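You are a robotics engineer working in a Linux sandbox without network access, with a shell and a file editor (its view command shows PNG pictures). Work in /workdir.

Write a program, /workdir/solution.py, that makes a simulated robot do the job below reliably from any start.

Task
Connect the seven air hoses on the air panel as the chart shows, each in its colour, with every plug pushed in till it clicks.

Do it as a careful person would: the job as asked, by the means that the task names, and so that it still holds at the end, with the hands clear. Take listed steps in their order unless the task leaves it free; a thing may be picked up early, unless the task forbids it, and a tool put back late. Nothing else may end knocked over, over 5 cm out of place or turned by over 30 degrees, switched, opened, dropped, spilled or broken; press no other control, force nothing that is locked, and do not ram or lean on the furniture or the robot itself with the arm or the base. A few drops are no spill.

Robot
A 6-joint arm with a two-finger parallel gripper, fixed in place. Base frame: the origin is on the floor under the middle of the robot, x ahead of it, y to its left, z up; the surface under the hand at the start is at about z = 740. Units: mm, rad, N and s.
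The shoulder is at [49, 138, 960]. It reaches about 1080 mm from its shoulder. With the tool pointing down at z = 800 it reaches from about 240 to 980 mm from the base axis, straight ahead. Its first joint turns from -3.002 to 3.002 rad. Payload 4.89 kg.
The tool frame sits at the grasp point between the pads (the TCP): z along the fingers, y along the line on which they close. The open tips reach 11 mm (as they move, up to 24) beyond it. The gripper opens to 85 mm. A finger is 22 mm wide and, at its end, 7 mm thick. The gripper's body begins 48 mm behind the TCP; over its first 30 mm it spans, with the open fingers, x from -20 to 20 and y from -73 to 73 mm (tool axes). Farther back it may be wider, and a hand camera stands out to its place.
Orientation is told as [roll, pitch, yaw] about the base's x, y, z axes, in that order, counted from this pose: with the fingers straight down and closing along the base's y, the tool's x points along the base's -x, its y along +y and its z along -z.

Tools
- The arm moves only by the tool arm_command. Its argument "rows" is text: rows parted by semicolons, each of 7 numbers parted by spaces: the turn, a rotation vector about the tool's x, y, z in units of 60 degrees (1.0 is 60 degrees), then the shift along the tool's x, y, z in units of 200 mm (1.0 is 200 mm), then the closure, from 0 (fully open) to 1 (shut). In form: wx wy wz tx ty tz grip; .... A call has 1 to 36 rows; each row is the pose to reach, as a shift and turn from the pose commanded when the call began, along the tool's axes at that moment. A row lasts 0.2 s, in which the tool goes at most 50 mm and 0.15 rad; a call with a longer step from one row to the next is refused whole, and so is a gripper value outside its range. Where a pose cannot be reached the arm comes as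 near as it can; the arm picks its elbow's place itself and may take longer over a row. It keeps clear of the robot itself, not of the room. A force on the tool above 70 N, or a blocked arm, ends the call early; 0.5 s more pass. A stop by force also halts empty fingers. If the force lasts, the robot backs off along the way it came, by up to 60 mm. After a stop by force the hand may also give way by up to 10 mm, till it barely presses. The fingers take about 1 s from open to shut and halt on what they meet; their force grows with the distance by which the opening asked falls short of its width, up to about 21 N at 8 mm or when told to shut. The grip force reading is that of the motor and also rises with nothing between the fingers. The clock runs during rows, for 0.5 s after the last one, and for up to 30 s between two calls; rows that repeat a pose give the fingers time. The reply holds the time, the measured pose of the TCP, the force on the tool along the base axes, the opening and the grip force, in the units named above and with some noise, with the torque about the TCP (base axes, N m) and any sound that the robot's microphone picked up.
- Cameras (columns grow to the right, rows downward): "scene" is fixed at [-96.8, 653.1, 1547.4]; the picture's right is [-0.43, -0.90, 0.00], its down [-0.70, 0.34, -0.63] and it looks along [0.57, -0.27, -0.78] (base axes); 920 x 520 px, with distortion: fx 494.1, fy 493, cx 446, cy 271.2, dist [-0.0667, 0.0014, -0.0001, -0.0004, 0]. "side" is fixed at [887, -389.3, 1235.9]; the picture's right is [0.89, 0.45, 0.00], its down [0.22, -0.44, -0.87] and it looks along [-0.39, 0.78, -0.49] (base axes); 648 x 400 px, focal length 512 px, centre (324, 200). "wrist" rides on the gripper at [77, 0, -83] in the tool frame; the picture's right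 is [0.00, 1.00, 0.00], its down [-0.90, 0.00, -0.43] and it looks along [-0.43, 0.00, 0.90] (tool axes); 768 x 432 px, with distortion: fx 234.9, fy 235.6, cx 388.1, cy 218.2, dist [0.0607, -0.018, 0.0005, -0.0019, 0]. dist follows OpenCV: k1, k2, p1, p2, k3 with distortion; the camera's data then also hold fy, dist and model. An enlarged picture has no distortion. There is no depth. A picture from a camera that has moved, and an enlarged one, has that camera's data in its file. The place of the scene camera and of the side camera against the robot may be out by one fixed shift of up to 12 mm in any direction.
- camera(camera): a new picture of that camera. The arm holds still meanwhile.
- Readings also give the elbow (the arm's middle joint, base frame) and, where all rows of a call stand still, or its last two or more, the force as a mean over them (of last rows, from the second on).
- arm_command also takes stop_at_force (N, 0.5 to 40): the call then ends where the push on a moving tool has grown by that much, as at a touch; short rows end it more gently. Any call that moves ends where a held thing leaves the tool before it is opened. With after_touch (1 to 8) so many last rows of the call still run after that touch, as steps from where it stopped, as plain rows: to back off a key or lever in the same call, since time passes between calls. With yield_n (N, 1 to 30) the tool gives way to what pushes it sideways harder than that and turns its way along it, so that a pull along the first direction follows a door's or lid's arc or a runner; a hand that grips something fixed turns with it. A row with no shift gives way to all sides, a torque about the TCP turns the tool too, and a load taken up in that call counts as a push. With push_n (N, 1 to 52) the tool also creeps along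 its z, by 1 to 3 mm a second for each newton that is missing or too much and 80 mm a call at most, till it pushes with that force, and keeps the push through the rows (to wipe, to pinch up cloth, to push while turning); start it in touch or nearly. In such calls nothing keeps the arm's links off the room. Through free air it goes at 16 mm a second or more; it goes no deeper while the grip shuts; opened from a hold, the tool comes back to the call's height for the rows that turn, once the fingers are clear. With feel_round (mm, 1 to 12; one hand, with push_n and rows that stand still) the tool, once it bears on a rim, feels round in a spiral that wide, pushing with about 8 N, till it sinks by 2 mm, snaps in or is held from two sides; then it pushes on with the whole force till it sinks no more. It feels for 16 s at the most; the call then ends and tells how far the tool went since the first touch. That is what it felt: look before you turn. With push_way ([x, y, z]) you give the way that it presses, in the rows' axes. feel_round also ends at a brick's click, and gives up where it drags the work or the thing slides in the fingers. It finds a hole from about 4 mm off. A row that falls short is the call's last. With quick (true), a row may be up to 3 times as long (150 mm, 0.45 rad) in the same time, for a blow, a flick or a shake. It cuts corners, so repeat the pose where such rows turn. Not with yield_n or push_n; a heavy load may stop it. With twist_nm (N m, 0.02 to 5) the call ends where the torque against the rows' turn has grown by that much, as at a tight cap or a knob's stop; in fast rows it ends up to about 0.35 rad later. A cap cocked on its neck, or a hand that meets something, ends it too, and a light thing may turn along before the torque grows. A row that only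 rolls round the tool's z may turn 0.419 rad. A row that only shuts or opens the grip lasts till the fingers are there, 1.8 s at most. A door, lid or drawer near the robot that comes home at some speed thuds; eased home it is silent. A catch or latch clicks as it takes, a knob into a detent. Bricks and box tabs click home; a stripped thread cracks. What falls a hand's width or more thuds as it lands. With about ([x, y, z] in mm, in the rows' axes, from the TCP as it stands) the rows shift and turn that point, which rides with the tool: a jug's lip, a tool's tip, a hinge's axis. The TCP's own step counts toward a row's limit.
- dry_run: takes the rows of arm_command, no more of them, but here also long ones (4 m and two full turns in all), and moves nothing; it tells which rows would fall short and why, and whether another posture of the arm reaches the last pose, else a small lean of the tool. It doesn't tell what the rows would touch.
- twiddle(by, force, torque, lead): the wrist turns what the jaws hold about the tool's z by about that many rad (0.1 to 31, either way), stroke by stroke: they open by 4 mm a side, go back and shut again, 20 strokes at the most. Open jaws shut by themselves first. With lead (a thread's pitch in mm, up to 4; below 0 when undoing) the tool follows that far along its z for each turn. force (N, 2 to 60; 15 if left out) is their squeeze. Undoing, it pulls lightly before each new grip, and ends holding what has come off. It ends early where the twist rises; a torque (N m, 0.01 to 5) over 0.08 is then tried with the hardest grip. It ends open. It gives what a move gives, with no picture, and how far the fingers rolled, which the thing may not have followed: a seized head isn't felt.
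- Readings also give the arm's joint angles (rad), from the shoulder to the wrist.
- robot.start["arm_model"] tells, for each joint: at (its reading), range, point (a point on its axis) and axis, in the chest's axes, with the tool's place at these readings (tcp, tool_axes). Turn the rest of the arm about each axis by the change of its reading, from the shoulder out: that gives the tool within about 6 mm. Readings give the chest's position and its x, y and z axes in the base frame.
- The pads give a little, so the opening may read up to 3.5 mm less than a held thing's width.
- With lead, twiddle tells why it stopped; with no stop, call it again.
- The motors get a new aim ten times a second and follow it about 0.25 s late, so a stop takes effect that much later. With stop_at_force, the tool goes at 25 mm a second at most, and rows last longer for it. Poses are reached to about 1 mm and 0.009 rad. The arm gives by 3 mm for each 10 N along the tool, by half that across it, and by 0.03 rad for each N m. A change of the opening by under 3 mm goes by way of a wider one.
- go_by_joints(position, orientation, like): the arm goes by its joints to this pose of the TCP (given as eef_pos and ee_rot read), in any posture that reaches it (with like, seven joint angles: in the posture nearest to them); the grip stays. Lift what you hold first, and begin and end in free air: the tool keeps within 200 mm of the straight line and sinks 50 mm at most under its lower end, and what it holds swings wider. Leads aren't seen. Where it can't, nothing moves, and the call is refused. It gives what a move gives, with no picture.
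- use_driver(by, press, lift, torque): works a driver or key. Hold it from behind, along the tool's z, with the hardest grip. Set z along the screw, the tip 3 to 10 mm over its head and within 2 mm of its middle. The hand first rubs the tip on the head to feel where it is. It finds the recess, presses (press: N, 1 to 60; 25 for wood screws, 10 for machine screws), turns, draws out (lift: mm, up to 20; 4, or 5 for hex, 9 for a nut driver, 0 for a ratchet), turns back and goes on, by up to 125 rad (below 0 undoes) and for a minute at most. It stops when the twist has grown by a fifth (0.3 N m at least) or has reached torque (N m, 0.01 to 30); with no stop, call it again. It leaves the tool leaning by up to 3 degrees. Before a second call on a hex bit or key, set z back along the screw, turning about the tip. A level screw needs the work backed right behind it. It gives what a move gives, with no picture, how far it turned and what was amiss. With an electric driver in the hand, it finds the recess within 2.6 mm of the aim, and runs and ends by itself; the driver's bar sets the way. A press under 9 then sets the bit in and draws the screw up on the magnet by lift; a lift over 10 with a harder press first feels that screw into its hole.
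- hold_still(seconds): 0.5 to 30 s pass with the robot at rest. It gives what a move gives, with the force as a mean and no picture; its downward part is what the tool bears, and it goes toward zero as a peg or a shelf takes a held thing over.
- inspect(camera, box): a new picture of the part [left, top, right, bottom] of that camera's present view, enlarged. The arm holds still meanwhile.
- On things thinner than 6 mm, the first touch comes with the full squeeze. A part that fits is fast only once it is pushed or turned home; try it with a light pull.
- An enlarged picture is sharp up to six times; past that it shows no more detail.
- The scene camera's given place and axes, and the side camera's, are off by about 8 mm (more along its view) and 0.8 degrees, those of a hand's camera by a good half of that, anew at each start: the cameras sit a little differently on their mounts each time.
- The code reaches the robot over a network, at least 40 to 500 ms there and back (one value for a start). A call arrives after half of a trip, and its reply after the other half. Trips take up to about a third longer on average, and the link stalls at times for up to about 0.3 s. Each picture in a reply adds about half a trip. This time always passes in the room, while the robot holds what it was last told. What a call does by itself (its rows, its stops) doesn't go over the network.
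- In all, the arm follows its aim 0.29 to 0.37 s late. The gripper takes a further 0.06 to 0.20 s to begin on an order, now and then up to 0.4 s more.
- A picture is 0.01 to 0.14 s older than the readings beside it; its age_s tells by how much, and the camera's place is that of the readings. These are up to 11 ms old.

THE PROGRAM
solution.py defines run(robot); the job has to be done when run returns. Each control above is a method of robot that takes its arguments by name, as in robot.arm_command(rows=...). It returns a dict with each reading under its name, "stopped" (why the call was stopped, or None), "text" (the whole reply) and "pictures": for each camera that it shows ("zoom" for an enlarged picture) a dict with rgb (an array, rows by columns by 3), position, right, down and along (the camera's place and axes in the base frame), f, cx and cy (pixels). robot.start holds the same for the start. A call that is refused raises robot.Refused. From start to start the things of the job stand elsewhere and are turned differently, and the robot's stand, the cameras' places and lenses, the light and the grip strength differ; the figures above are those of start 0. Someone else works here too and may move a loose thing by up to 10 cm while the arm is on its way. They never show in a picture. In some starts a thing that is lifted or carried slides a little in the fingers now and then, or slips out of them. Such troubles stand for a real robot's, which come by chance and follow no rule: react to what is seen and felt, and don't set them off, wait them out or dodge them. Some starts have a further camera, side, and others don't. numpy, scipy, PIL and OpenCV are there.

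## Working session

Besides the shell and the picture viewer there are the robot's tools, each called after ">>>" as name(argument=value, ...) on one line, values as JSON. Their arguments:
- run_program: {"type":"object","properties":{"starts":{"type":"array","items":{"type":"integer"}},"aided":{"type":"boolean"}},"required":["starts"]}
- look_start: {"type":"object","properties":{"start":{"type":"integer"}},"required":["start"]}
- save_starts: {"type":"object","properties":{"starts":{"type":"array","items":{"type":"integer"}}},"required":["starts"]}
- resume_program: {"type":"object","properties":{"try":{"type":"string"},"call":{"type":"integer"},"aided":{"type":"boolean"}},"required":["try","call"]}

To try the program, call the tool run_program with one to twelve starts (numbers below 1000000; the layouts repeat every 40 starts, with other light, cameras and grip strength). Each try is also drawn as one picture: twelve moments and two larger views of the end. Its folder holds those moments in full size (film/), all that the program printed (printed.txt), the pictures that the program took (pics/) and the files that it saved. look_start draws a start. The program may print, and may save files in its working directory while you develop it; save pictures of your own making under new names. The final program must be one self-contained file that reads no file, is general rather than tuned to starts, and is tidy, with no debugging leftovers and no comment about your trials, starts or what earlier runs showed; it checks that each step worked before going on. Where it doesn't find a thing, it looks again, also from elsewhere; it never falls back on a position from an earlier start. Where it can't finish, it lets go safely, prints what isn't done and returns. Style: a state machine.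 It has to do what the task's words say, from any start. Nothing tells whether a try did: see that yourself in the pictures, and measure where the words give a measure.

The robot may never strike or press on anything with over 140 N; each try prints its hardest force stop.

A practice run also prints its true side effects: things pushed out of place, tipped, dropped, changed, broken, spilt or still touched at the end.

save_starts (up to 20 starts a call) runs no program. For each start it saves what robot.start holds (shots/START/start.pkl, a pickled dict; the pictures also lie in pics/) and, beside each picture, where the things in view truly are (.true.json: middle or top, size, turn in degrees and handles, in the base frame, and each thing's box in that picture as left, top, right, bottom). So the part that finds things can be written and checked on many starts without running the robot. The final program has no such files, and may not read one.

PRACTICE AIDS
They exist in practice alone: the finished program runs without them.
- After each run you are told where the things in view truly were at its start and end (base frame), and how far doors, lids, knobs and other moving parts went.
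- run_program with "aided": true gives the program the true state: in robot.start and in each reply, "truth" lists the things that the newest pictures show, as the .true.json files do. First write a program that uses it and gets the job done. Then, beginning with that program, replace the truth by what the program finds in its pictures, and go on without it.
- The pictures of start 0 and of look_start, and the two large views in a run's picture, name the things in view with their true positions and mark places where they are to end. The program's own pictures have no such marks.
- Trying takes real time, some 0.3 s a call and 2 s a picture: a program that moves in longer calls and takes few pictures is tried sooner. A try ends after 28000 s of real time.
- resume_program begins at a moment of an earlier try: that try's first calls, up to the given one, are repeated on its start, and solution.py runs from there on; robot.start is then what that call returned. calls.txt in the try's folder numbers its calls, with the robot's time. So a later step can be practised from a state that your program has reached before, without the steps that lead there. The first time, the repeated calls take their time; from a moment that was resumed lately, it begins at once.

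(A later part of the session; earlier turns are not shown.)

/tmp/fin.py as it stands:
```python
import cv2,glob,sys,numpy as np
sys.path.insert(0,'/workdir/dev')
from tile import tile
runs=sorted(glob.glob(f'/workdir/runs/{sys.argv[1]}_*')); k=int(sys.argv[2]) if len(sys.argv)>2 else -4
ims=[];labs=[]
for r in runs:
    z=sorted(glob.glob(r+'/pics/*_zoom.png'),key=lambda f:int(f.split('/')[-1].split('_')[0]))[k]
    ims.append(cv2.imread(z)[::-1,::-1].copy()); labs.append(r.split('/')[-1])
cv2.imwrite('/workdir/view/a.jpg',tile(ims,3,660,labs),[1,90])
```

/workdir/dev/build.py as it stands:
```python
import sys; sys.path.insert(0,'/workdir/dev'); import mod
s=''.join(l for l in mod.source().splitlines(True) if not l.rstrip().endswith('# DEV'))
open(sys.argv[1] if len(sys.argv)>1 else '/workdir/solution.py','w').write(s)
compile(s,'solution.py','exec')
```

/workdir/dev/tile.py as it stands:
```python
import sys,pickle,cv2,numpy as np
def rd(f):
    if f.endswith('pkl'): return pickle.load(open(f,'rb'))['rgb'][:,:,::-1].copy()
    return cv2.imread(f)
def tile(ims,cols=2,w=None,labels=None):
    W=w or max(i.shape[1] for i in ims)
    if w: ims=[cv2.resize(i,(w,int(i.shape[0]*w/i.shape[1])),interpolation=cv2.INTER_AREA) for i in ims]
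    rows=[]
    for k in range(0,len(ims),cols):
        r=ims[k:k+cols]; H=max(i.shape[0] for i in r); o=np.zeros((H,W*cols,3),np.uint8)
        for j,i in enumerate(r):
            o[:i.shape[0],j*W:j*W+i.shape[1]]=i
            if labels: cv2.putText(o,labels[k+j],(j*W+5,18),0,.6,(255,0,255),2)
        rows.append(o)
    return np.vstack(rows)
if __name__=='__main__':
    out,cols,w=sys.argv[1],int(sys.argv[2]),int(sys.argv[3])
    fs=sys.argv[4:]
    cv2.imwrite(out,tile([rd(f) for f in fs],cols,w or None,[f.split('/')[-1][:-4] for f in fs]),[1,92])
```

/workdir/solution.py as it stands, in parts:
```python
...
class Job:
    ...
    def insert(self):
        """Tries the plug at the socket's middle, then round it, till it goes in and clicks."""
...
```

View /workdir/view/a.jpg

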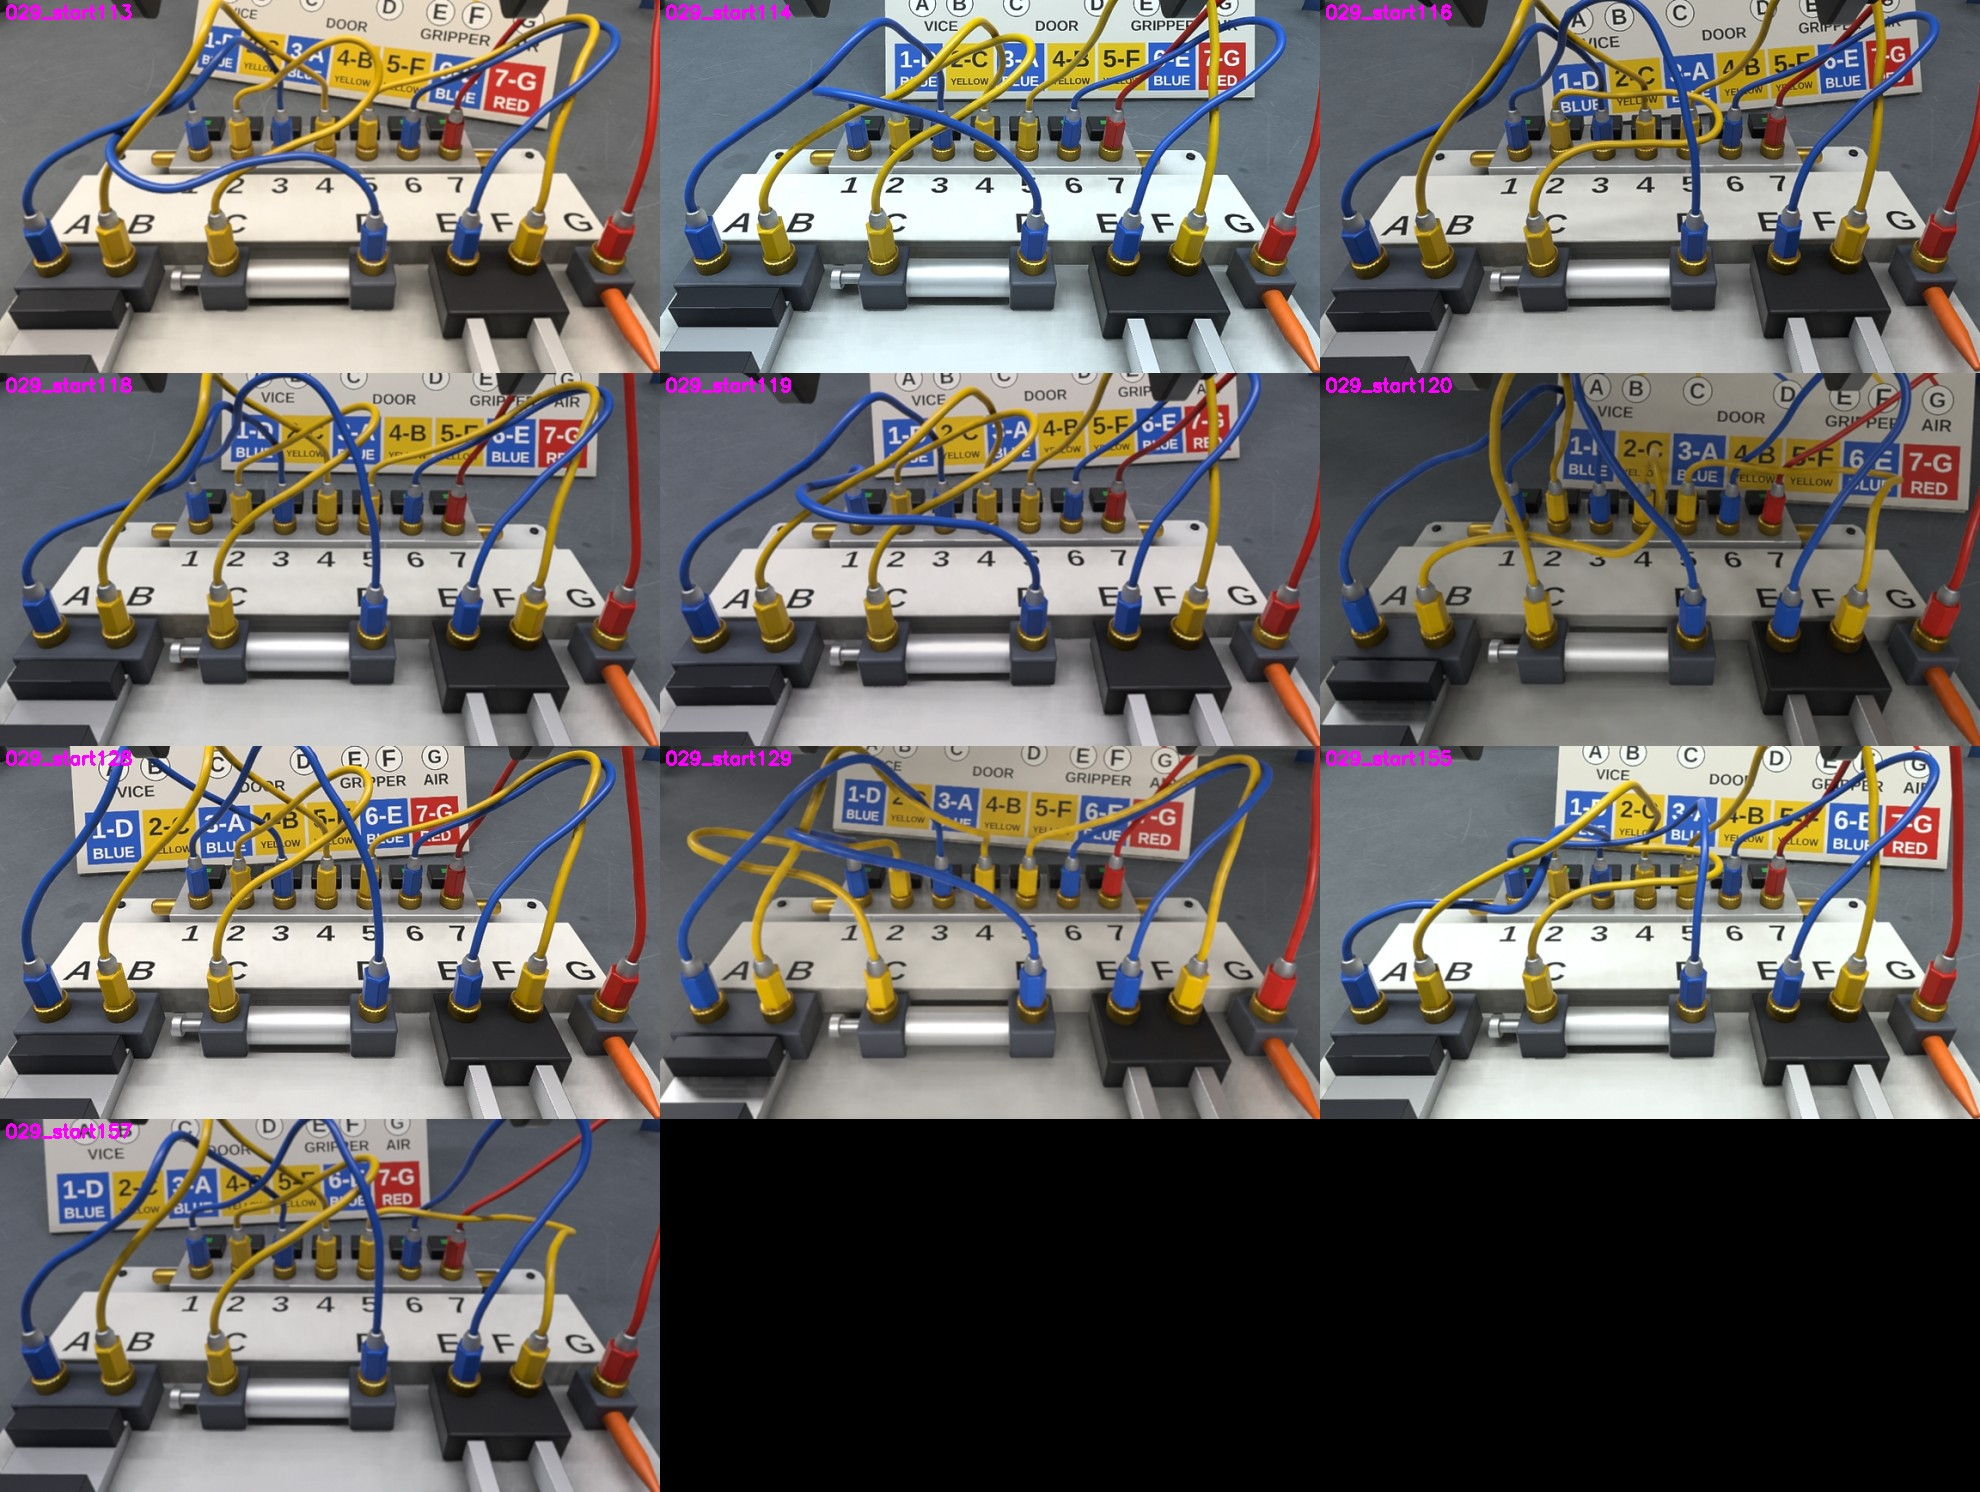

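>>> run_program(starts=[1001,2002,3003,4007,5010,6023,7027,8031,9016,10019,20025,30030])

```text
start 1001: the program ran to its end; ended at 860 s after 436 calls; force stops 0; side effects: none; picture: runs/030_start1001/film.png
truly, at the start (base frame, mm): blue air hose middle [372.0, 564.0, 744.0]; blue hose plug middle [452.0, 491.0, 747.0], turned 161.0 degrees; blue hose plug middle [462.0, 554.0, 747.0], turned 89.0 degrees; yellow air hose middle [885.0, 42.0, 744.0]; yellow hose plug middle [800.0, 78.0, 747.0], turned 102.0 degrees; yellow hose plug middle [823.0, 124.0, 747.0], turned 111.0 degrees; blue air hose middle [849.0, -83.0, 744.0]; blue hose plug middle [763.0, -20.0, 747.0], turned 123.0 degrees; blue hose plug middle [806.0, -5.0, 747.0], turned -152.0 degrees; yellow air hose middle [292.0, 424.0, 744.0]; yellow hose plug middle [337.0, 337.0, 747.0], turned 139.0 degrees; yellow hose plug middle [371.0, 365.0, 747.0], turned 123.0 degrees; yellow air hose middle [481.0, 604.0, 744.0]; yellow hose plug middle [562.0, 549.0, 747.0], turned -170.0 degrees; yellow hose plug middle [579.0, 589.0, 747.0], turned 162.0 degrees; blue air hose middle [995.0, 124.0, 744.0]
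truly, at the end (base frame, mm): blue air hose middle [748.0, 228.0, 876.0]; blue hose plug middle [747.0, 297.0, 801.0], turned 125.0 degrees; blue hose plug middle [685.0, 209.0, 798.0], turned -103.0 degrees; yellow air hose middle [586.0, 373.0, 876.0]; yellow hose plug middle [651.0, 394.0, 801.0], turned -55.0 degrees; yellow hose plug middle [580.0, 315.0, 797.0], turned -15.0 degrees; blue air hose middle [583.0, 377.0, 880.0]; blue hose plug middle [675.0, 369.0, 801.0], turned -55.0 degrees; blue hose plug middle [505.0, 389.0, 797.0], turned 165.0 degrees; yellow air hose middle [613.0, 336.0, 880.0]; yellow hose plug middle [535.0, 360.0, 797.0], turned 43.0 degrees; yellow hose plug middle [699.0, 345.0, 801.0], turned 125.0 degrees; yellow air hose middle [748.0, 235.0, 873.0]; yellow hose plug middle [723.0, 321.0, 801.0], turned 125.0 degrees; yellow hose plug middle [711.0, 183.0, 797.0], turned -123.0 degrees; blue air hose middle [633.0, 323.0, 881.0]

start 2002: the program ran to its end; ended at 808 s after 455 calls; force stops 0; side effects: none; picture: runs/030_start2002/film.png
truly, at the start (base frame, mm): blue air hose middle [343.0, 687.0, 744.0]; blue hose plug middle [362.0, 591.0, 747.0], turned 119.0 degrees; blue hose plug middle [402.0, 609.0, 747.0], turned 113.0 degrees; yellow air hose middle [856.0, 96.0, 744.0]; yellow hose plug middle [765.0, 131.0, 747.0], turned 153.0 degrees; yellow hose plug middle [789.0, 168.0, 747.0], turned 142.0 degrees; blue air hose middle [795.0, 3.0, 744.0]; blue hose plug middle [708.0, 49.0, 747.0], turned 143.0 degrees; blue hose plug middle [737.0, 83.0, 747.0], turned 140.0 degrees; yellow air hose middle [232.0, 513.0, 744.0]; yellow hose plug middle [276.0, 424.0, 747.0], turned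 137.0 degrees; yellow hose plug middle [310.0, 451.0, 747.0], turned 122.0 degrees; yellow air hose middle [478.0, 742.0, 744.0]; yellow hose plug middle [533.0, 660.0, 747.0], turned 145.0 degrees; yellow hose plug middle [563.0, 692.0, 747.0], turned 130.0 degrees; blue air hose middle [911.0, 179.0, 744.0]
truly, at the end (base frame, mm): blue air hose middle [684.0, 289.0, 857.0]; blue hose plug middle [676.0, 368.0, 801.0], turned 126.0 degrees; blue hose plug middle [614.0, 280.0, 797.0], turned -107.0 degrees; yellow air hose middle [520.0, 436.0, 881.0]; yellow hose plug middle [580.0, 464.0, 801.0], turned -55.0 degrees; yellow hose plug middle [509.0, 384.0, 797.0], turned -15.0 degrees; blue air hose middle [522.0, 424.0, 872.0]; blue hose plug middle [434.0, 460.0, 797.0], turned 17.0 degrees; blue hose plug middle [604.0, 440.0, 801.0], turned -55.0 degrees; yellow air hose middle [689.0, 308.0, 852.0]; yellow hose plug middle [640.0, 253.0, 798.0], turned 165.0 degrees; yellow hose plug middle [652.0, 392.0, 801.0], turned 125.0 degrees; yellow air hose middle [548.0, 406.0, 884.0]; yellow hose plug middle [628.0, 415.0, 801.0], turned 126.0 degrees; yellow hose plug middle [464.0, 430.0, 798.0], turned -136.0 degrees; blue air hose middle [573.0, 391.0, 879.0]

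start 3003: the program ran to its end; ended at 1047 s after 515 calls; force stops 0; side effects: none; picture: runs/030_start3003/film.png
truly, at the start (base frame, mm): blue air hose middle [365.0, 670.0, 744.0]; blue hose plug middle [426.0, 593.0, 747.0], turned 146.0 degrees; blue hose plug middle [454.0, 627.0, 747.0], turned 140.0 degrees; yellow air hose middle [878.0, 150.0, 744.0]; yellow hose plug middle [782.0, 166.0, 747.0], turned 164.0 degrees; yellow hose plug middle [799.0, 206.0, 747.0], turned 154.0 degrees; blue air hose middle [781.0, 46.0, 744.0]; blue hose plug middle [689.0, 81.0, 747.0], turned 150.0 degrees; blue hose plug middle [713.0, 117.0, 747.0], turned 147.0 degrees; yellow air hose middle [232.0, 588.0, 745.0]; yellow hose plug middle [285.0, 497.0, 747.0], turned -174.0 degrees; yellow hose plug middle [307.0, 537.0, 747.0], turned -178.0 degrees; yellow air hose middle [447.0, 731.0, 744.0]; yellow hose plug middle [492.0, 644.0, 747.0], turned 139.0 degrees; yellow hose plug middle [525.0, 672.0, 747.0], turned 124.0 degrees; blue air hose middle [1004.0, 293.0, 744.0]
truly, at the end (base frame, mm): blue air hose middle [691.0, 341.0, 886.0]; blue hose plug middle [649.0, 316.0, 797.0], turned 36.0 degrees; blue hose plug middle [711.0, 403.0, 802.0], turned 126.0 degrees; yellow air hose middle [585.0, 432.0, 881.0]; yellow hose plug middle [545.0, 420.0, 797.0], turned -12.0 degrees; yellow hose plug middle [615.0, 499.0, 802.0], turned -28.0 degrees; blue air hose middle [557.0, 476.0, 883.0]; blue hose plug middle [470.0, 495.0, 797.0], turned 38.0 degrees; blue hose plug middle [639.0, 475.0, 801.0], turned -55.0 degrees; yellow air hose middle [582.0, 455.0, 887.0]; yellow hose plug middle [500.0, 466.0, 797.0],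 turned 46.0 degrees; yellow hose plug middle [663.0, 451.0, 802.0], turned -54.0 degrees; yellow air hose middle [726.0, 341.0, 845.0]; yellow hose plug middle [688.0, 427.0, 801.0], turned 126.0 degrees; yellow hose plug middle [676.0, 289.0, 797.0], turned -124.0 degrees; blue air hose middle [629.0, 429.0, 858.0]
SIGHT: the plug is not where it was expected

start 4007: the program ran to its end; ended at 998 s after 444 calls; force stops 0; side effects: none; picture: runs/030_start4007/film.png
truly, at the start (base frame, mm): blue air hose middle [381.0, 602.0, 745.0]; blue hose plug middle [433.0, 519.0, 747.0], turned -180.0 degrees; blue hose plug middle [464.0, 550.0, 747.0], turned -96.0 degrees; yellow air hose middle [884.0, 98.0, 744.0]; yellow hose plug middle [786.0, 101.0, 747.0], turned 172.0 degrees; yellow hose plug middle [797.0, 144.0, 747.0], turned 161.0 degrees; blue air hose middle [827.0, 0.0, 744.0]; blue hose plug middle [729.0, 2.0, 747.0], turned 170.0 degrees; blue hose plug middle [740.0, 45.0, 747.0], turned 167.0 degrees; yellow air hose middle [221.0, 460.0, 744.0]; yellow hose plug middle [292.0, 392.0, 747.0], turned 158.0 degrees; yellow hose plug middle [315.0, 429.0, 747.0], turned 142.0 degrees; yellow air hose middle [407.0, 649.0, 745.0]; yellow hose plug middle [497.0, 608.0, 747.0], turned -161.0 degrees; yellow hose plug middle [505.0, 650.0, 747.0], turned 123.0 degrees; blue air hose middle [933.0, 159.0, 744.0]
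truly, at the end (base frame, mm): blue air hose middle [713.0, 262.0, 875.0]; blue hose plug middle [711.0, 332.0, 801.0], turned 126.0 degrees; blue hose plug middle [649.0, 245.0, 797.0], turned -141.0 degrees; yellow air hose middle [599.0, 363.0, 878.0]; yellow hose plug middle [615.0, 429.0, 802.0], turned -55.0 degrees; yellow hose plug middle [545.0, 349.0, 797.0], turned -104.0 degrees; blue air hose middle [559.0, 391.0, 875.0]; blue hose plug middle [469.0, 425.0, 797.0], turned 53.0 degrees; blue hose plug middle [639.0, 404.0, 801.0], turned -55.0 degrees; yellow air hose middle [577.0, 379.0, 882.0]; yellow hose plug middle [499.0, 395.0, 797.0], turned 45.0 degrees; yellow hose plug middle [663.0, 381.0, 801.0], turned 126.0 degrees; yellow air hose middle [713.0, 270.0, 872.0]; yellow hose plug middle [687.0, 357.0, 801.0], turned 126.0 degrees; yellow hose plug middle [676.0, 218.0, 797.0], turned -106.0 degrees; blue air hose middle [603.0, 357.0, 880.0]

start 5010: the program ran to its end; ended at 817 s after 447 calls; force stops 0; side effects: none; picture: runs/030_start5010/film.png
truly, at the start (base frame, mm): blue air hose middle [467.0, 578.0, 744.0]; blue hose plug middle [530.0, 502.0, 747.0], turned 147.0 degrees; blue hose plug middle [556.0, 537.0, 747.0], turned 142.0 degrees; yellow air hose middle [991.0, 25.0, 744.0]; yellow hose plug middle [898.0, 54.0, 747.0], turned 156.0 degrees; yellow hose plug middle [920.0, 92.0, 747.0], turned 145.0 degrees; blue air hose middle [809.0, -100.0, 742.0]; blue hose plug middle [777.0, -7.0, 747.0], turned 95.0 degrees; blue hose plug middle [821.0, -3.0, 747.0], turned 20.0 degrees; yellow air hose middle [339.0, 429.0, 744.0]; yellow hose plug middle [405.0, 355.0, 747.0], turned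 153.0 degrees; yellow hose plug middle [430.0, 391.0, 747.0], turned 138.0 degrees; yellow air hose middle [567.0, 634.0, 744.0]; yellow hose plug middle [612.0, 546.0, 747.0], turned 139.0 degrees; yellow hose plug middle [646.0, 575.0, 747.0], turned 123.0 degrees; blue air hose middle [1041.0, 132.0, 744.0]
truly, at the end (base frame, mm): blue air hose middle [818.0, 228.0, 876.0]; blue hose plug middle [818.0, 297.0, 801.0], turned 126.0 degrees; blue hose plug middle [755.0, 210.0, 797.0], turned -131.0 degrees; yellow air hose middle [723.0, 315.0, 853.0]; yellow hose plug middle [651.0, 315.0, 798.0], turned 50.0 degrees; yellow hose plug middle [721.0, 393.0, 801.0], turned -54.0 degrees; blue air hose middle [662.0, 359.0, 880.0]; blue hose plug middle [576.0, 389.0, 797.0], turned 45.0 degrees; blue hose plug middle [745.0, 369.0, 802.0], turned -56.0 degrees; yellow air hose middle [683.0, 355.0, 879.0]; yellow hose plug middle [605.0, 360.0, 797.0], turned -136.0 degrees; yellow hose plug middle [769.0, 345.0, 801.0], turned 125.0 degrees; yellow air hose middle [818.0, 235.0, 875.0]; yellow hose plug middle [793.0, 321.0, 801.0], turned 126.0 degrees; yellow hose plug middle [782.0, 183.0, 797.0], turned -135.0 degrees; blue air hose middle [702.0, 321.0, 881.0]

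start 6023: the program ran to its end; ended at 856 s after 479 calls; force stops 0; side effects: none; picture: runs/030_start6023/film.png
truly, at the start (base frame, mm): blue air hose middle [380.0, 784.0, 744.0]; blue hose plug middle [447.0, 713.0, 747.0], turned 151.0 degrees; blue hose plug middle [472.0, 750.0, 747.0], turned 145.0 degrees; yellow air hose middle [860.0, 232.0, 744.0]; yellow hose plug middle [808.0, 315.0, 747.0], turned 116.0 degrees; yellow hose plug middle [849.0, 330.0, 747.0], turned 105.0 degrees; blue air hose middle [803.0, 182.0, 744.0]; blue hose plug middle [717.0, 230.0, 747.0], turned 141.0 degrees; blue hose plug middle [747.0, 263.0, 747.0], turned 138.0 degrees; yellow air hose middle [307.0, 642.0, 744.0]; yellow hose plug middle [364.0, 561.0, 747.0], turned 146.0 degrees; yellow hose plug middle [393.0, 594.0, 747.0], turned 131.0 degrees; yellow air hose middle [489.0, 836.0, 744.0]; yellow hose plug middle [549.0, 757.0, 747.0], turned 149.0 degrees; yellow hose plug middle [577.0, 791.0, 747.0], turned 133.0 degrees; blue air hose middle [984.0, 294.0, 744.0]
truly, at the end (base frame, mm): blue air hose middle [725.0, 445.0, 886.0]; blue hose plug middle [685.0, 422.0, 797.0], turned 46.0 degrees; blue hose plug middle [747.0, 509.0, 801.0], turned 126.0 degrees; yellow air hose middle [657.0, 527.0, 849.0]; yellow hose plug middle [580.0, 526.0, 798.0], turned 82.0 degrees; yellow hose plug middle [651.0, 605.0, 802.0], turned -44.0 degrees; blue air hose middle [591.0, 568.0, 879.0]; blue hose plug middle [505.0, 601.0, 797.0], turned 31.0 degrees; blue hose plug middle [675.0, 581.0, 802.0], turned -26.0 degrees; yellow air hose middle [708.0, 460.0, 888.0]; yellow hose plug middle [712.0, 395.0, 798.0], turned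 -135.0 degrees; yellow hose plug middle [723.0, 533.0, 801.0], turned 126.0 degrees; yellow air hose middle [622.0, 525.0, 868.0]; yellow hose plug middle [699.0, 557.0, 802.0], turned 129.0 degrees; yellow hose plug middle [535.0, 572.0, 797.0], turned 168.0 degrees; blue air hose middle [632.0, 536.0, 881.0]

start 7027: the program ran to its end; ended at 788 s after 407 calls; force stops 0; side effects: none; picture: runs/030_start7027/film.png
truly, at the start (base frame, mm): blue air hose middle [339.0, 623.0, 744.0]; blue hose plug middle [397.0, 543.0, 747.0], turned 144.0 degrees; blue hose plug middle [426.0, 577.0, 747.0], turned 138.0 degrees; yellow air hose middle [781.0, 62.0, 744.0]; yellow hose plug middle [740.0, 151.0, 747.0], turned 108.0 degrees; yellow hose plug middle [783.0, 160.0, 747.0], turned 97.0 degrees; blue air hose middle [707.0, 23.0, 744.0]; blue hose plug middle [627.0, 80.0, 747.0], turned 136.0 degrees; blue hose plug middle [660.0, 109.0, 747.0], turned 133.0 degrees; yellow air hose middle [209.0, 509.0, 744.0]; yellow hose plug middle [276.0, 436.0, 747.0], turned 154.0 degrees; yellow hose plug middle [300.0, 472.0, 747.0], turned 139.0 degrees; yellow air hose middle [431.0, 677.0, 744.0]; yellow hose plug middle [523.0, 641.0, 747.0], turned -180.0 degrees; yellow hose plug middle [529.0, 684.0, 747.0], turned 165.0 degrees; blue air hose middle [867.0, 155.0, 744.0]
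truly, at the end (base frame, mm): blue air hose middle [645.0, 311.0, 890.0]; blue hose plug middle [614.0, 280.0, 797.0], turned -135.0 degrees; blue hose plug middle [676.0, 368.0, 802.0], turned 125.0 degrees; yellow air hose middle [553.0, 400.0, 885.0]; yellow hose plug middle [509.0, 385.0, 798.0], turned -76.0 degrees; yellow hose plug middle [580.0, 464.0, 801.0], turned -55.0 degrees; blue air hose middle [529.0, 396.0, 865.0]; blue hose plug middle [574.0, 320.0, 797.0], turned -77.0 degrees; blue hose plug middle [556.0, 488.0, 801.0], turned -56.0 degrees; yellow air hose middle [657.0, 313.0, 887.0]; yellow hose plug middle [641.0, 254.0, 797.0], turned 45.0 degrees; yellow hose plug middle [652.0, 392.0, 802.0], turned 126.0 degrees; yellow air hose middle [553.0, 385.0, 866.0]; yellow hose plug middle [628.0, 416.0, 801.0], turned 126.0 degrees; yellow hose plug middle [464.0, 430.0, 797.0], turned -135.0 degrees; blue air hose middle [523.0, 427.0, 878.0]

start 8031: the program ran to its end; ended at 1087 s after 592 calls; force stops 0; side effects: none; picture: runs/030_start8031/film.png
truly, at the start (base frame, mm): blue air hose middle [377.0, 674.0, 744.0]; blue hose plug middle [427.0, 590.0, 747.0], turned 138.0 degrees; blue hose plug middle [459.0, 620.0, 747.0], turned 133.0 degrees; yellow air hose middle [837.0, 94.0, 744.0]; yellow hose plug middle [790.0, 180.0, 747.0], turned 112.0 degrees; yellow hose plug middle [833.0, 192.0, 747.0], turned 102.0 degrees; blue air hose middle [712.0, 37.0, 744.0]; blue hose plug middle [672.0, 127.0, 747.0], turned 102.0 degrees; blue hose plug middle [715.0, 136.0, 747.0], turned 97.0 degrees; yellow air hose middle [228.0, 582.0, 744.0]; yellow hose plug middle [280.0, 498.0, 747.0],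 turned 143.0 degrees; yellow hose plug middle [311.0, 528.0, 747.0], turned 127.0 degrees; yellow air hose middle [460.0, 770.0, 744.0]; yellow hose plug middle [481.0, 673.0, 747.0], turned 124.0 degrees; yellow hose plug middle [521.0, 692.0, 747.0], turned 108.0 degrees; blue air hose middle [906.0, 196.0, 744.0]
truly, at the end (base frame, mm): blue air hose middle [710.0, 327.0, 873.0]; blue hose plug middle [712.0, 403.0, 801.0], turned 129.0 degrees; blue hose plug middle [649.0, 315.0, 797.0], turned -100.0 degrees; yellow air hose middle [538.0, 485.0, 844.0]; yellow hose plug middle [544.0, 421.0, 797.0], turned -135.0 degrees; yellow hose plug middle [615.0, 499.0, 801.0], turned -55.0 degrees; blue air hose middle [576.0, 435.0, 846.0]; blue hose plug middle [609.0, 355.0, 797.0], turned 44.0 degrees; blue hose plug middle [591.0, 523.0, 802.0], turned -55.0 degrees; yellow air hose middle [673.0, 355.0, 887.0]; yellow hose plug middle [676.0, 288.0, 797.0], turned -135.0 degrees; yellow hose plug middle [687.0, 427.0, 801.0], turned 125.0 degrees; yellow air hose middle [588.0, 416.0, 852.0]; yellow hose plug middle [663.0, 451.0, 801.0], turned 126.0 degrees; yellow hose plug middle [499.0, 466.0, 797.0], turned 171.0 degrees; blue air hose middle [557.0, 511.0, 832.0]
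GRASP: the hand can't get at the plug
GRASP: the fingers missed the plug
The blue plug has come out of socket D
INSERT: the plug didn't find the socket

start 9016: the program ran to its end; ended at 836 s after 430 calls; force stops 0; side effects: none; picture: runs/030_start9016/film.png
truly, at the start (base frame, mm): blue air hose middle [325.0, 605.0, 744.0]; blue hose plug middle [360.0, 514.0, 747.0], turned 128.0 degrees; blue hose plug middle [396.0, 538.0, 747.0], turned 123.0 degrees; yellow air hose middle [764.0, 22.0, 745.0]; yellow hose plug middle [707.0, 102.0, 747.0], turned 153.0 degrees; yellow hose plug middle [749.0, 120.0, 747.0], turned -167.0 degrees; blue air hose middle [756.0, 4.0, 747.0]; blue hose plug middle [662.0, 15.0, 747.0], turned 96.0 degrees; blue hose plug middle [672.0, 60.0, 747.0], turned -24.0 degrees; yellow air hose middle [177.0, 469.0, 744.0]; yellow hose plug middle [243.0, 395.0, 747.0], turned 153.0 degrees; yellow hose plug middle [268.0, 431.0, 747.0], turned 138.0 degrees; yellow air hose middle [533.0, 727.0, 744.0]; yellow hose plug middle [531.0, 629.0, 747.0], turned 110.0 degrees; yellow hose plug middle [574.0, 638.0, 747.0], turned 95.0 degrees; blue air hose middle [863.0, 178.0, 744.0]
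truly, at the end (base frame, mm): blue air hose middle [637.0, 259.0, 876.0]; blue hose plug middle [641.0, 332.0, 801.0], turned 126.0 degrees; blue hose plug middle [578.0, 244.0, 797.0], turned -135.0 degrees; yellow air hose middle [534.0, 353.0, 871.0]; yellow hose plug middle [474.0, 350.0, 797.0], turned 40.0 degrees; yellow hose plug middle [544.0, 429.0, 801.0], turned -56.0 degrees; blue air hose middle [486.0, 388.0, 876.0]; blue hose plug middle [399.0, 424.0, 797.0], turned 44.0 degrees; blue hose plug middle [568.0, 405.0, 801.0], turned -56.0 degrees; yellow air hose middle [510.0, 370.0, 880.0]; yellow hose plug middle [429.0, 395.0, 797.0], turned 42.0 degrees; yellow hose plug middle [592.0, 381.0, 801.0], turned 126.0 degrees; yellow air hose middle [616.0, 276.0, 885.0]; yellow hose plug middle [605.0, 218.0, 797.0], turned 45.0 degrees; yellow hose plug middle [617.0, 357.0, 801.0], turned 126.0 degrees; blue air hose middle [492.0, 364.0, 858.0]

start 10019: the program ran to its end; ended at 822 s after 449 calls; force stops 0; side effects: none; picture: runs/030_start10019/film.png
truly, at the start (base frame, mm): blue air hose middle [475.0, 624.0, 744.0]; blue hose plug middle [541.0, 551.0, 747.0], turned 150.0 degrees; blue hose plug middle [566.0, 587.0, 747.0], turned 145.0 degrees; yellow air hose middle [950.0, 88.0, 744.0]; yellow hose plug middle [883.0, 159.0, 747.0], turned 127.0 degrees; yellow hose plug middle [921.0, 182.0, 747.0], turned 116.0 degrees; blue air hose middle [865.0, -1.0, 744.0]; blue hose plug middle [784.0, 54.0, 747.0], turned 137.0 degrees; blue hose plug middle [816.0, 84.0, 747.0], turned 134.0 degrees; yellow air hose middle [379.0, 530.0, 744.0]; yellow hose plug middle [415.0, 438.0, 747.0], turned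 131.0 degrees; yellow hose plug middle [452.0, 463.0, 747.0], turned 116.0 degrees; yellow air hose middle [517.0, 703.0, 744.0]; yellow hose plug middle [583.0, 630.0, 747.0], turned 154.0 degrees; yellow hose plug middle [608.0, 666.0, 747.0], turned 138.0 degrees; blue air hose middle [1041.0, 174.0, 744.0]
truly, at the end (base frame, mm): blue air hose middle [785.0, 311.0, 889.0]; blue hose plug middle [755.0, 280.0, 797.0], turned -135.0 degrees; blue hose plug middle [817.0, 368.0, 801.0], turned 129.0 degrees; yellow air hose middle [723.0, 387.0, 857.0]; yellow hose plug middle [651.0, 385.0, 797.0], turned 40.0 degrees; yellow hose plug middle [721.0, 464.0, 801.0], turned -54.0 degrees; blue air hose middle [664.0, 426.0, 875.0]; blue hose plug middle [575.0, 460.0, 797.0], turned 46.0 degrees; blue hose plug middle [745.0, 440.0, 801.0], turned -55.0 degrees; yellow air hose middle [683.0, 413.0, 882.0]; yellow hose plug middle [605.0, 430.0, 797.0], turned 45.0 degrees; yellow hose plug middle [769.0, 416.0, 801.0], turned 130.0 degrees; yellow air hose middle [815.0, 307.0, 878.0]; yellow hose plug middle [793.0, 392.0, 801.0], turned 126.0 degrees; yellow hose plug middle [782.0, 254.0, 797.0], turned -131.0 degrees; blue air hose middle [709.0, 393.0, 881.0]

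start 20025: the program ran to its end; ended at 834 s after 470 calls; force stops 0; side effects: none; picture: runs/030_start20025/film.png
truly, at the start (base frame, mm): blue air hose middle [380.0, 604.0, 744.0]; blue hose plug middle [434.0, 522.0, 747.0], turned 141.0 degrees; blue hose plug middle [464.0, 554.0, 747.0], turned 135.0 degrees; yellow air hose middle [847.0, 74.0, 744.0]; yellow hose plug middle [759.0, 116.0, 747.0], turned 148.0 degrees; yellow hose plug middle [786.0, 151.0, 747.0], turned 137.0 degrees; blue air hose middle [710.0, -29.0, 744.0]; blue hose plug middle [653.0, 52.0, 747.0], turned 116.0 degrees; blue hose plug middle [694.0, 68.0, 747.0], turned 113.0 degrees; yellow air hose middle [223.0, 476.0, 744.0]; yellow hose plug middle [281.0, 397.0, 747.0], turned 148.0 degrees; yellow hose plug middle [310.0, 431.0, 747.0], turned 133.0 degrees; yellow air hose middle [508.0, 707.0, 744.0]; yellow hose plug middle [571.0, 632.0, 747.0], turned 152.0 degrees; yellow hose plug middle [598.0, 667.0, 747.0], turned 136.0 degrees; blue air hose middle [940.0, 148.0, 744.0]
truly, at the end (base frame, mm): blue air hose middle [710.0, 262.0, 877.0]; blue hose plug middle [711.0, 333.0, 801.0], turned 126.0 degrees; blue hose plug middle [649.0, 245.0, 797.0], turned -136.0 degrees; yellow air hose middle [552.0, 405.0, 877.0]; yellow hose plug middle [615.0, 428.0, 801.0], turned -55.0 degrees; yellow hose plug middle [545.0, 350.0, 797.0], turned -15.0 degrees; blue air hose middle [558.0, 389.0, 874.0]; blue hose plug middle [470.0, 425.0, 797.0], turned 45.0 degrees; blue hose plug middle [639.0, 404.0, 801.0], turned -55.0 degrees; yellow air hose middle [694.0, 279.0, 884.0]; yellow hose plug middle [676.0, 219.0, 797.0],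 turned 106.0 degrees; yellow hose plug middle [687.0, 357.0, 801.0], turned 126.0 degrees; yellow air hose middle [582.0, 371.0, 885.0]; yellow hose plug middle [663.0, 380.0, 802.0], turned 126.0 degrees; yellow hose plug middle [499.0, 395.0, 797.0], turned 167.0 degrees; blue air hose middle [603.0, 356.0, 881.0]

start 30030: the program ran to its end; ended at 840 s after 448 calls; force stops 0; side effects: none; picture: runs/030_start30030/film.png
truly, at the start (base frame, mm): blue air hose middle [408.0, 714.0, 744.0]; blue hose plug middle [455.0, 628.0, 747.0], turned 136.0 degrees; blue hose plug middle [488.0, 657.0, 747.0], turned 131.0 degrees; yellow air hose middle [895.0, 196.0, 744.0]; yellow hose plug middle [808.0, 240.0, 747.0], turned 146.0 degrees; yellow hose plug middle [836.0, 274.0, 747.0], turned 136.0 degrees; blue air hose middle [790.0, 61.0, 744.0]; blue hose plug middle [704.0, 110.0, 747.0], turned 141.0 degrees; blue hose plug middle [735.0, 142.0, 747.0], turned 138.0 degrees; yellow air hose middle [295.0, 580.0, 744.0]; yellow hose plug middle [356.0, 503.0, 747.0], turned 150.0 degrees; yellow hose plug middle [384.0, 537.0, 747.0], turned 134.0 degrees; yellow air hose middle [489.0, 780.0, 744.0]; yellow hose plug middle [576.0, 734.0, 747.0], turned 174.0 degrees; yellow hose plug middle [587.0, 777.0, 747.0], turned 158.0 degrees; blue air hose middle [1011.0, 255.0, 744.0]
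truly, at the end (base frame, mm): blue air hose middle [747.0, 373.0, 879.0]; blue hose plug middle [747.0, 439.0, 801.0], turned 126.0 degrees; blue hose plug middle [684.0, 351.0, 797.0], turned -107.0 degrees; yellow air hose middle [656.0, 458.0, 849.0]; yellow hose plug middle [580.0, 456.0, 797.0], turned 76.0 degrees; yellow hose plug middle [650.0, 535.0, 801.0], turned -54.0 degrees; blue air hose middle [592.0, 496.0, 876.0]; blue hose plug middle [505.0, 530.0, 798.0], turned 18.0 degrees; blue hose plug middle [674.0, 511.0, 802.0], turned -55.0 degrees; yellow air hose middle [610.0, 483.0, 882.0]; yellow hose plug middle [534.0, 501.0, 797.0], turned 45.0 degrees; yellow hose plug middle [698.0, 487.0, 801.0], turned 126.0 degrees; yellow air hose middle [750.0, 387.0, 879.0]; yellow hose plug middle [723.0, 463.0, 802.0], turned 126.0 degrees; yellow hose plug middle [711.0, 324.0, 798.0], turned -128.0 degrees; blue air hose middle [638.0, 464.0, 881.0]
```

```bash
cd /workdir; for r in runs/030_*; do echo "== $r: $(cat $r/printed.txt | tr '\n' '|')"; done; python3 /tmp/fin.py 030; python3 dev/build.py /tmp/clean.py; cmp /tmp/clean.py solution.py && cmp solution.py runs/030_start8031/solution.py && echo same; python3 - <<'EOF'
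import numpy as np
E={1001:[(747,297,685,209),(651,394,580,315),(675,369,505,389),(535,360,699,345),(723,321,711,183)],
2002:[(676,368,614,280),(580,464,509,384),(434,460,604,440),(640,253,652,392),(628,415,464,430)],
3003:[(649,316,711,403),(545,420,615,499),(470,495,639,475),(500,466,663,451),(688,427,676,289)],
4007:[(711,332,649,245),(615,429,545,349),(469,425,639,404),(499,395,663,381),(687,357,676,218)],
5010:[(818,297,755,210),(651,315,721,393),(576,389,745,369),(605,360,769,345),(793,321,782,183)],
6023:[(685,422,747,509),(580,526,651,605),(505,601,675,581),(712,395,723,533),(699,557,535,572)],
7027:[(614,280,676,368),(509,385,580,464),(574,320,556,488),(641,254,652,392),(628,416,464,430)],
8031:[(712,403,649,315),(544,421,615,499),(609,355,591,523),(676,288,687,427),(663,451,499,466)],
9016:[(641,332,578,244),(474,350,544,429),(399,424,568,405),(429,395,592,381),(605,218,617,357)],
10019:[(755,280,817,368),(651,385,721,464),(575,460,745,440),(605,430,769,416),(793,392,782,254)],
20025:[(711,333,649,245),(615,428,545,350),(470,425,639,404),(676,219,687,357),(663,380,499,395)],
30030:[(747,439,684,351),(580,456,650,535),(505,530,674,511),(534,501,698,487),(723,463,711,324)]}
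for k,v in E.items(): print(k,[round(float(np.hypot(a-c,b-d))) for a,b,c,d in v])
EOF
```

```text
== runs/030_start1001: 
== runs/030_start10019: 
== runs/030_start2002: 
== runs/030_start20025: 
== runs/030_start3003: SIGHT: the plug is not where it was expected|
== runs/030_start30030: 
== runs/030_start4007: 
== runs/030_start5010: 
== runs/030_start6023: 
== runs/030_start7027: 
== runs/030_start8031: GRASP: the hand can't get at the plug|GRASP: the fingers missed the plug|The blue plug has come out of socket D|INSERT: the plug didn't find the socket|
== runs/030_start9016: 
same
1001 [108, 106, 171, 165, 139]
2002 [108, 107, 171, 140, 165]
3003 [107, 106, 170, 164, 139]
4007 [107, 106, 171, 165, 139]
5010 [107, 105, 170, 165, 138]
6023 [107, 106, 171, 138, 165]
7027 [108, 106, 169, 138, 165]
8031 [108, 105, 169, 139, 165]
9016 [108, 106, 170, 164, 140]
10019 [108, 106, 171, 165, 138]
20025 [108, 105, 170, 138, 165]
30030 [108, 106, 170, 165, 140]
```

View /workdir/view/a.jpg

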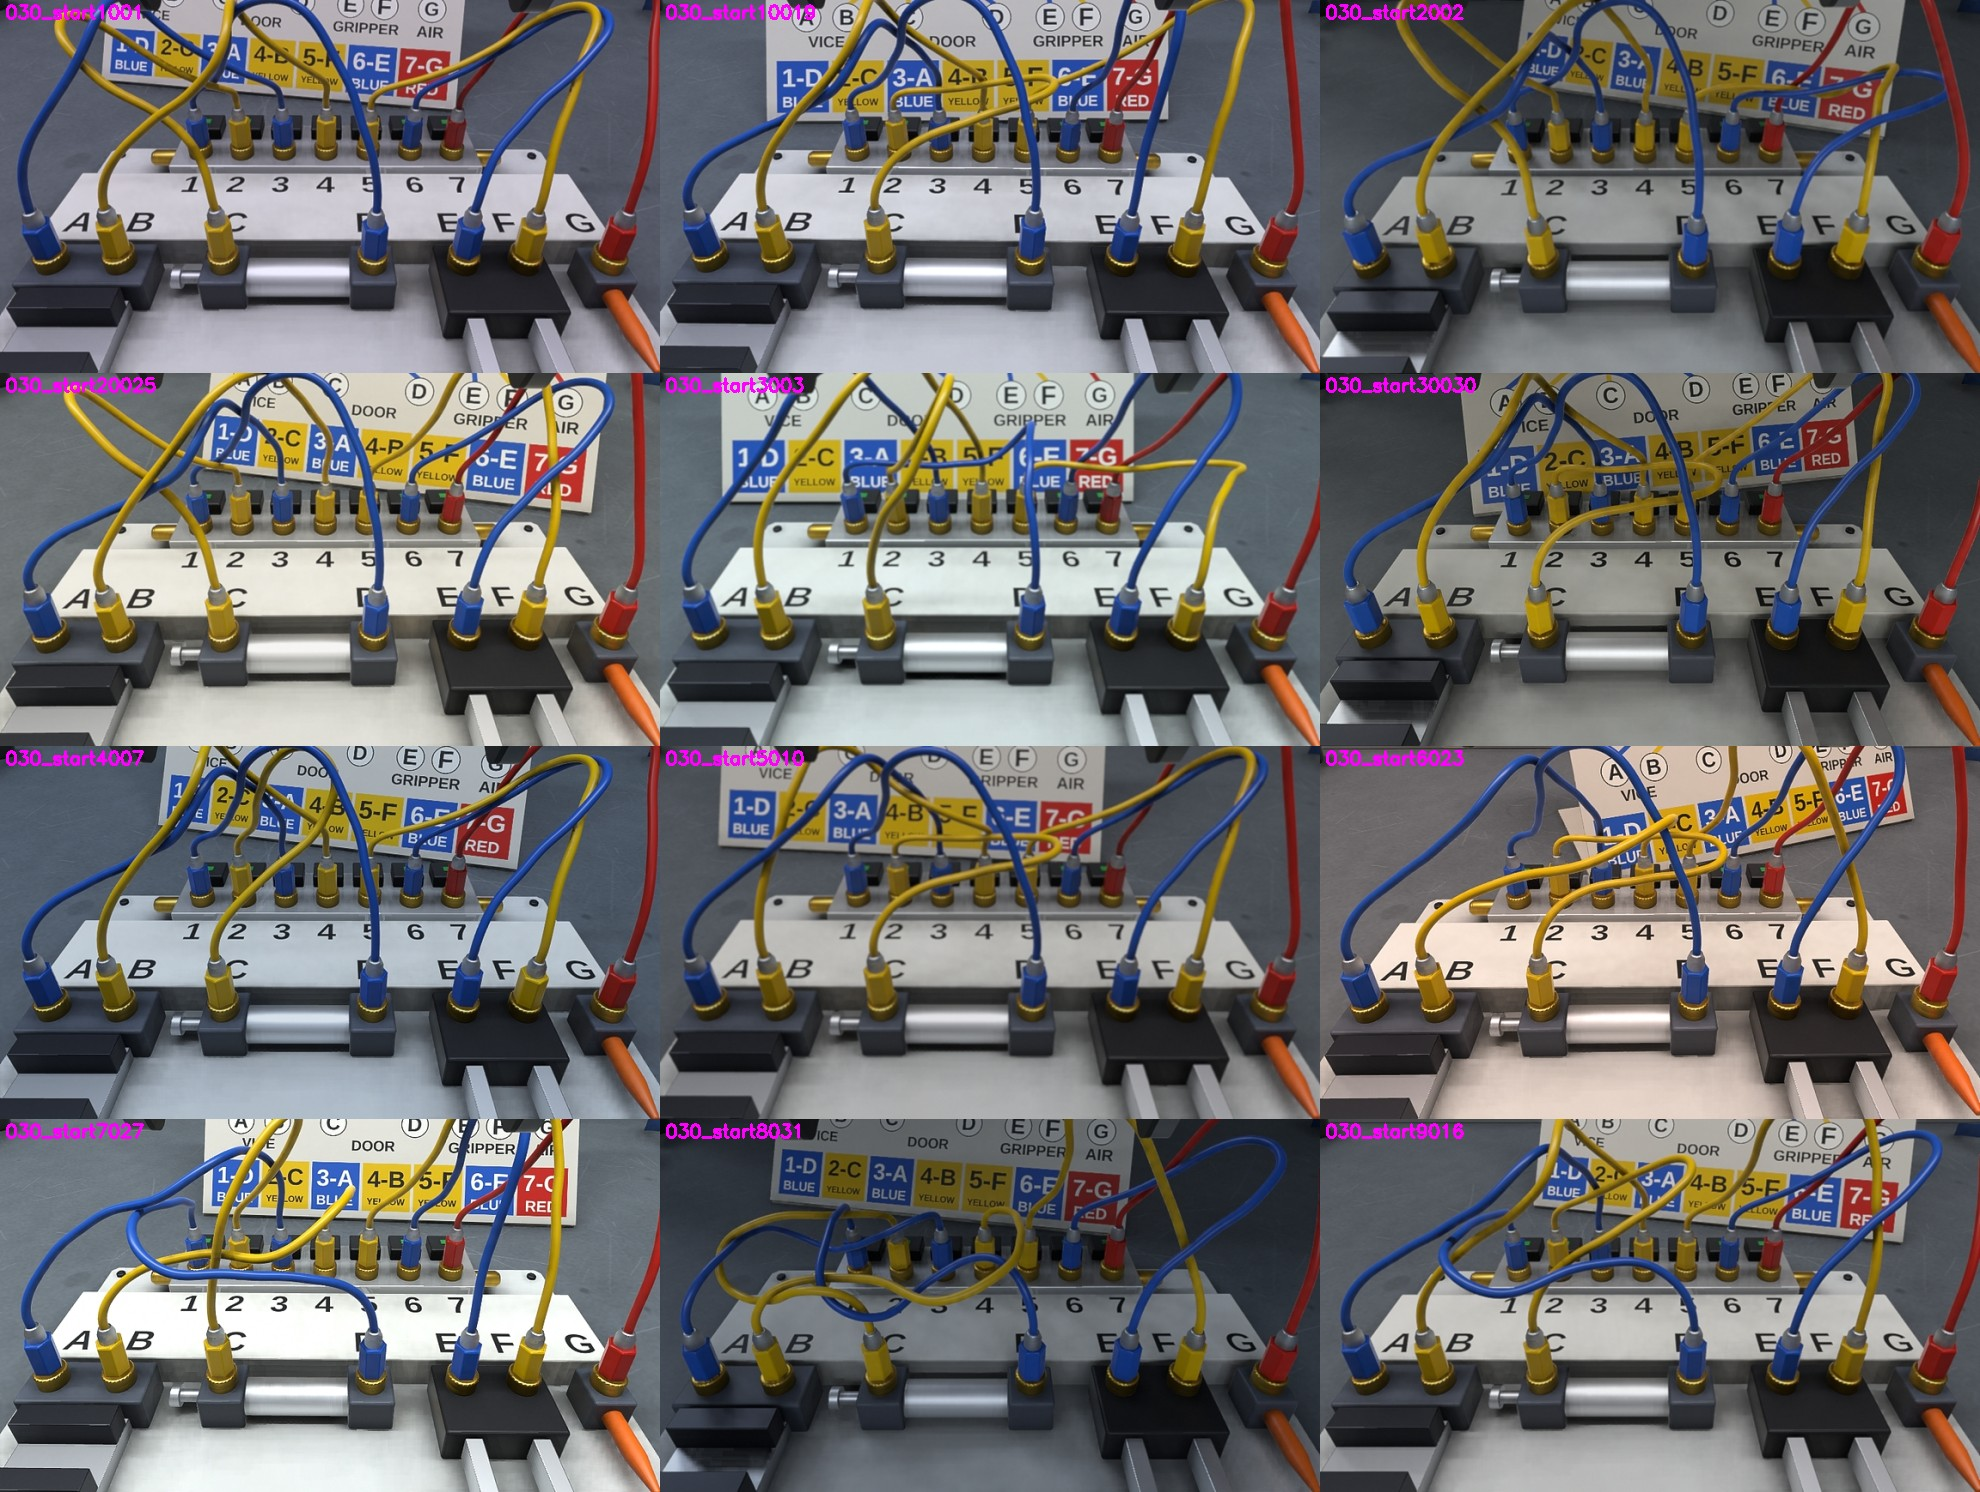

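```bash
cd /workdir && python3 - <<'EOF'
import cv2,glob,sys
sys.path.insert(0,'/workdir/dev')
from tile import tile
z=sorted(glob.glob('/workdir/runs/030_start8031/pics/*_zoom.png'),key=lambda f:int(f.split('/')[-1].split('_')[0]))
print(len(z)); z=z[-40:-4]
cv2.imwrite('/workdir/view/a.jpg',tile([cv2.imread(f) for f in z],6,320,[f.split('/')[-1][:3] for f in z]),[1,88])
EOF
grep -n "#" solution.py | grep -v "# ----" | cut -c1-150; grep -n "open(\|import \|print(" solution.py | cut -c1-140
```

```text
87
27:# Solid parts of the panel: u from, u to, v from, v to, height, brightness seen from above.
35:# Brass silencers and the orange nozzle, which look much like plugs.
38:# A plug: a coloured hexagonal body between a steel nose and a steel ferrule, measured along its axis.
44:# The chart: a leaning board with a row of colour tiles and lines between two rows of nodes.
311:# By how many mm the arm gives way to each newton.
525:# A hose is traced in steps of this length, from this far behind its plug's middle.
935:# The hand's ways while it lays a hose out, slack or taut: the shares left of the distance, the height and the tilt.
940:# Angles between the tool and the plug's nose, in degrees, each with what speaks against it.
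944:# The least that the fingers must reach past a plug's axis to push it home.
948:# Openings of the fingers, each with what speaks against it; below EMPTY_GAP they hold nothing.
1258:# A hose that is to be taken up anew is laid out from one of these origins, far from the bench's edges, to a lay-by.
1261:# Where a hose is let go if it can't be laid out.
1263:# Parts of the bench to search: u, v and radius. The first one takes in the lay-bys.
1266:# Views that calibrate the hand camera: target (u, v), distance, bearing and zenith in degrees.
1269:# Where to try a plug that meets a socket's rim: toward the hand and to its side.
1272:# A grasp is crowded where more than this share of the fingertips would come down on other things.
1274:# Views of the seated plugs: bearing and zenith in degrees.
6:import itertools
7:from dataclasses import dataclass
8:from enum import Enum, auto
9:from functools import lru_cache
11:import cv2
12:import numpy as np
13:from scipy.optimize import least_squares
14:from scipy.spatial import cKDTree
15:from scipy.spatial.transform import Rotation
1324:            print(f"{state.name}: {trouble}")
1723:            print(f"The {link.colour} plug has come out of socket {name}")
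1767:                print(f"Not done: {link.colour} hose {link.number}-{link.letter}")
1769:            print("Not done: any hose; the panel or its chart could not be made out")
```

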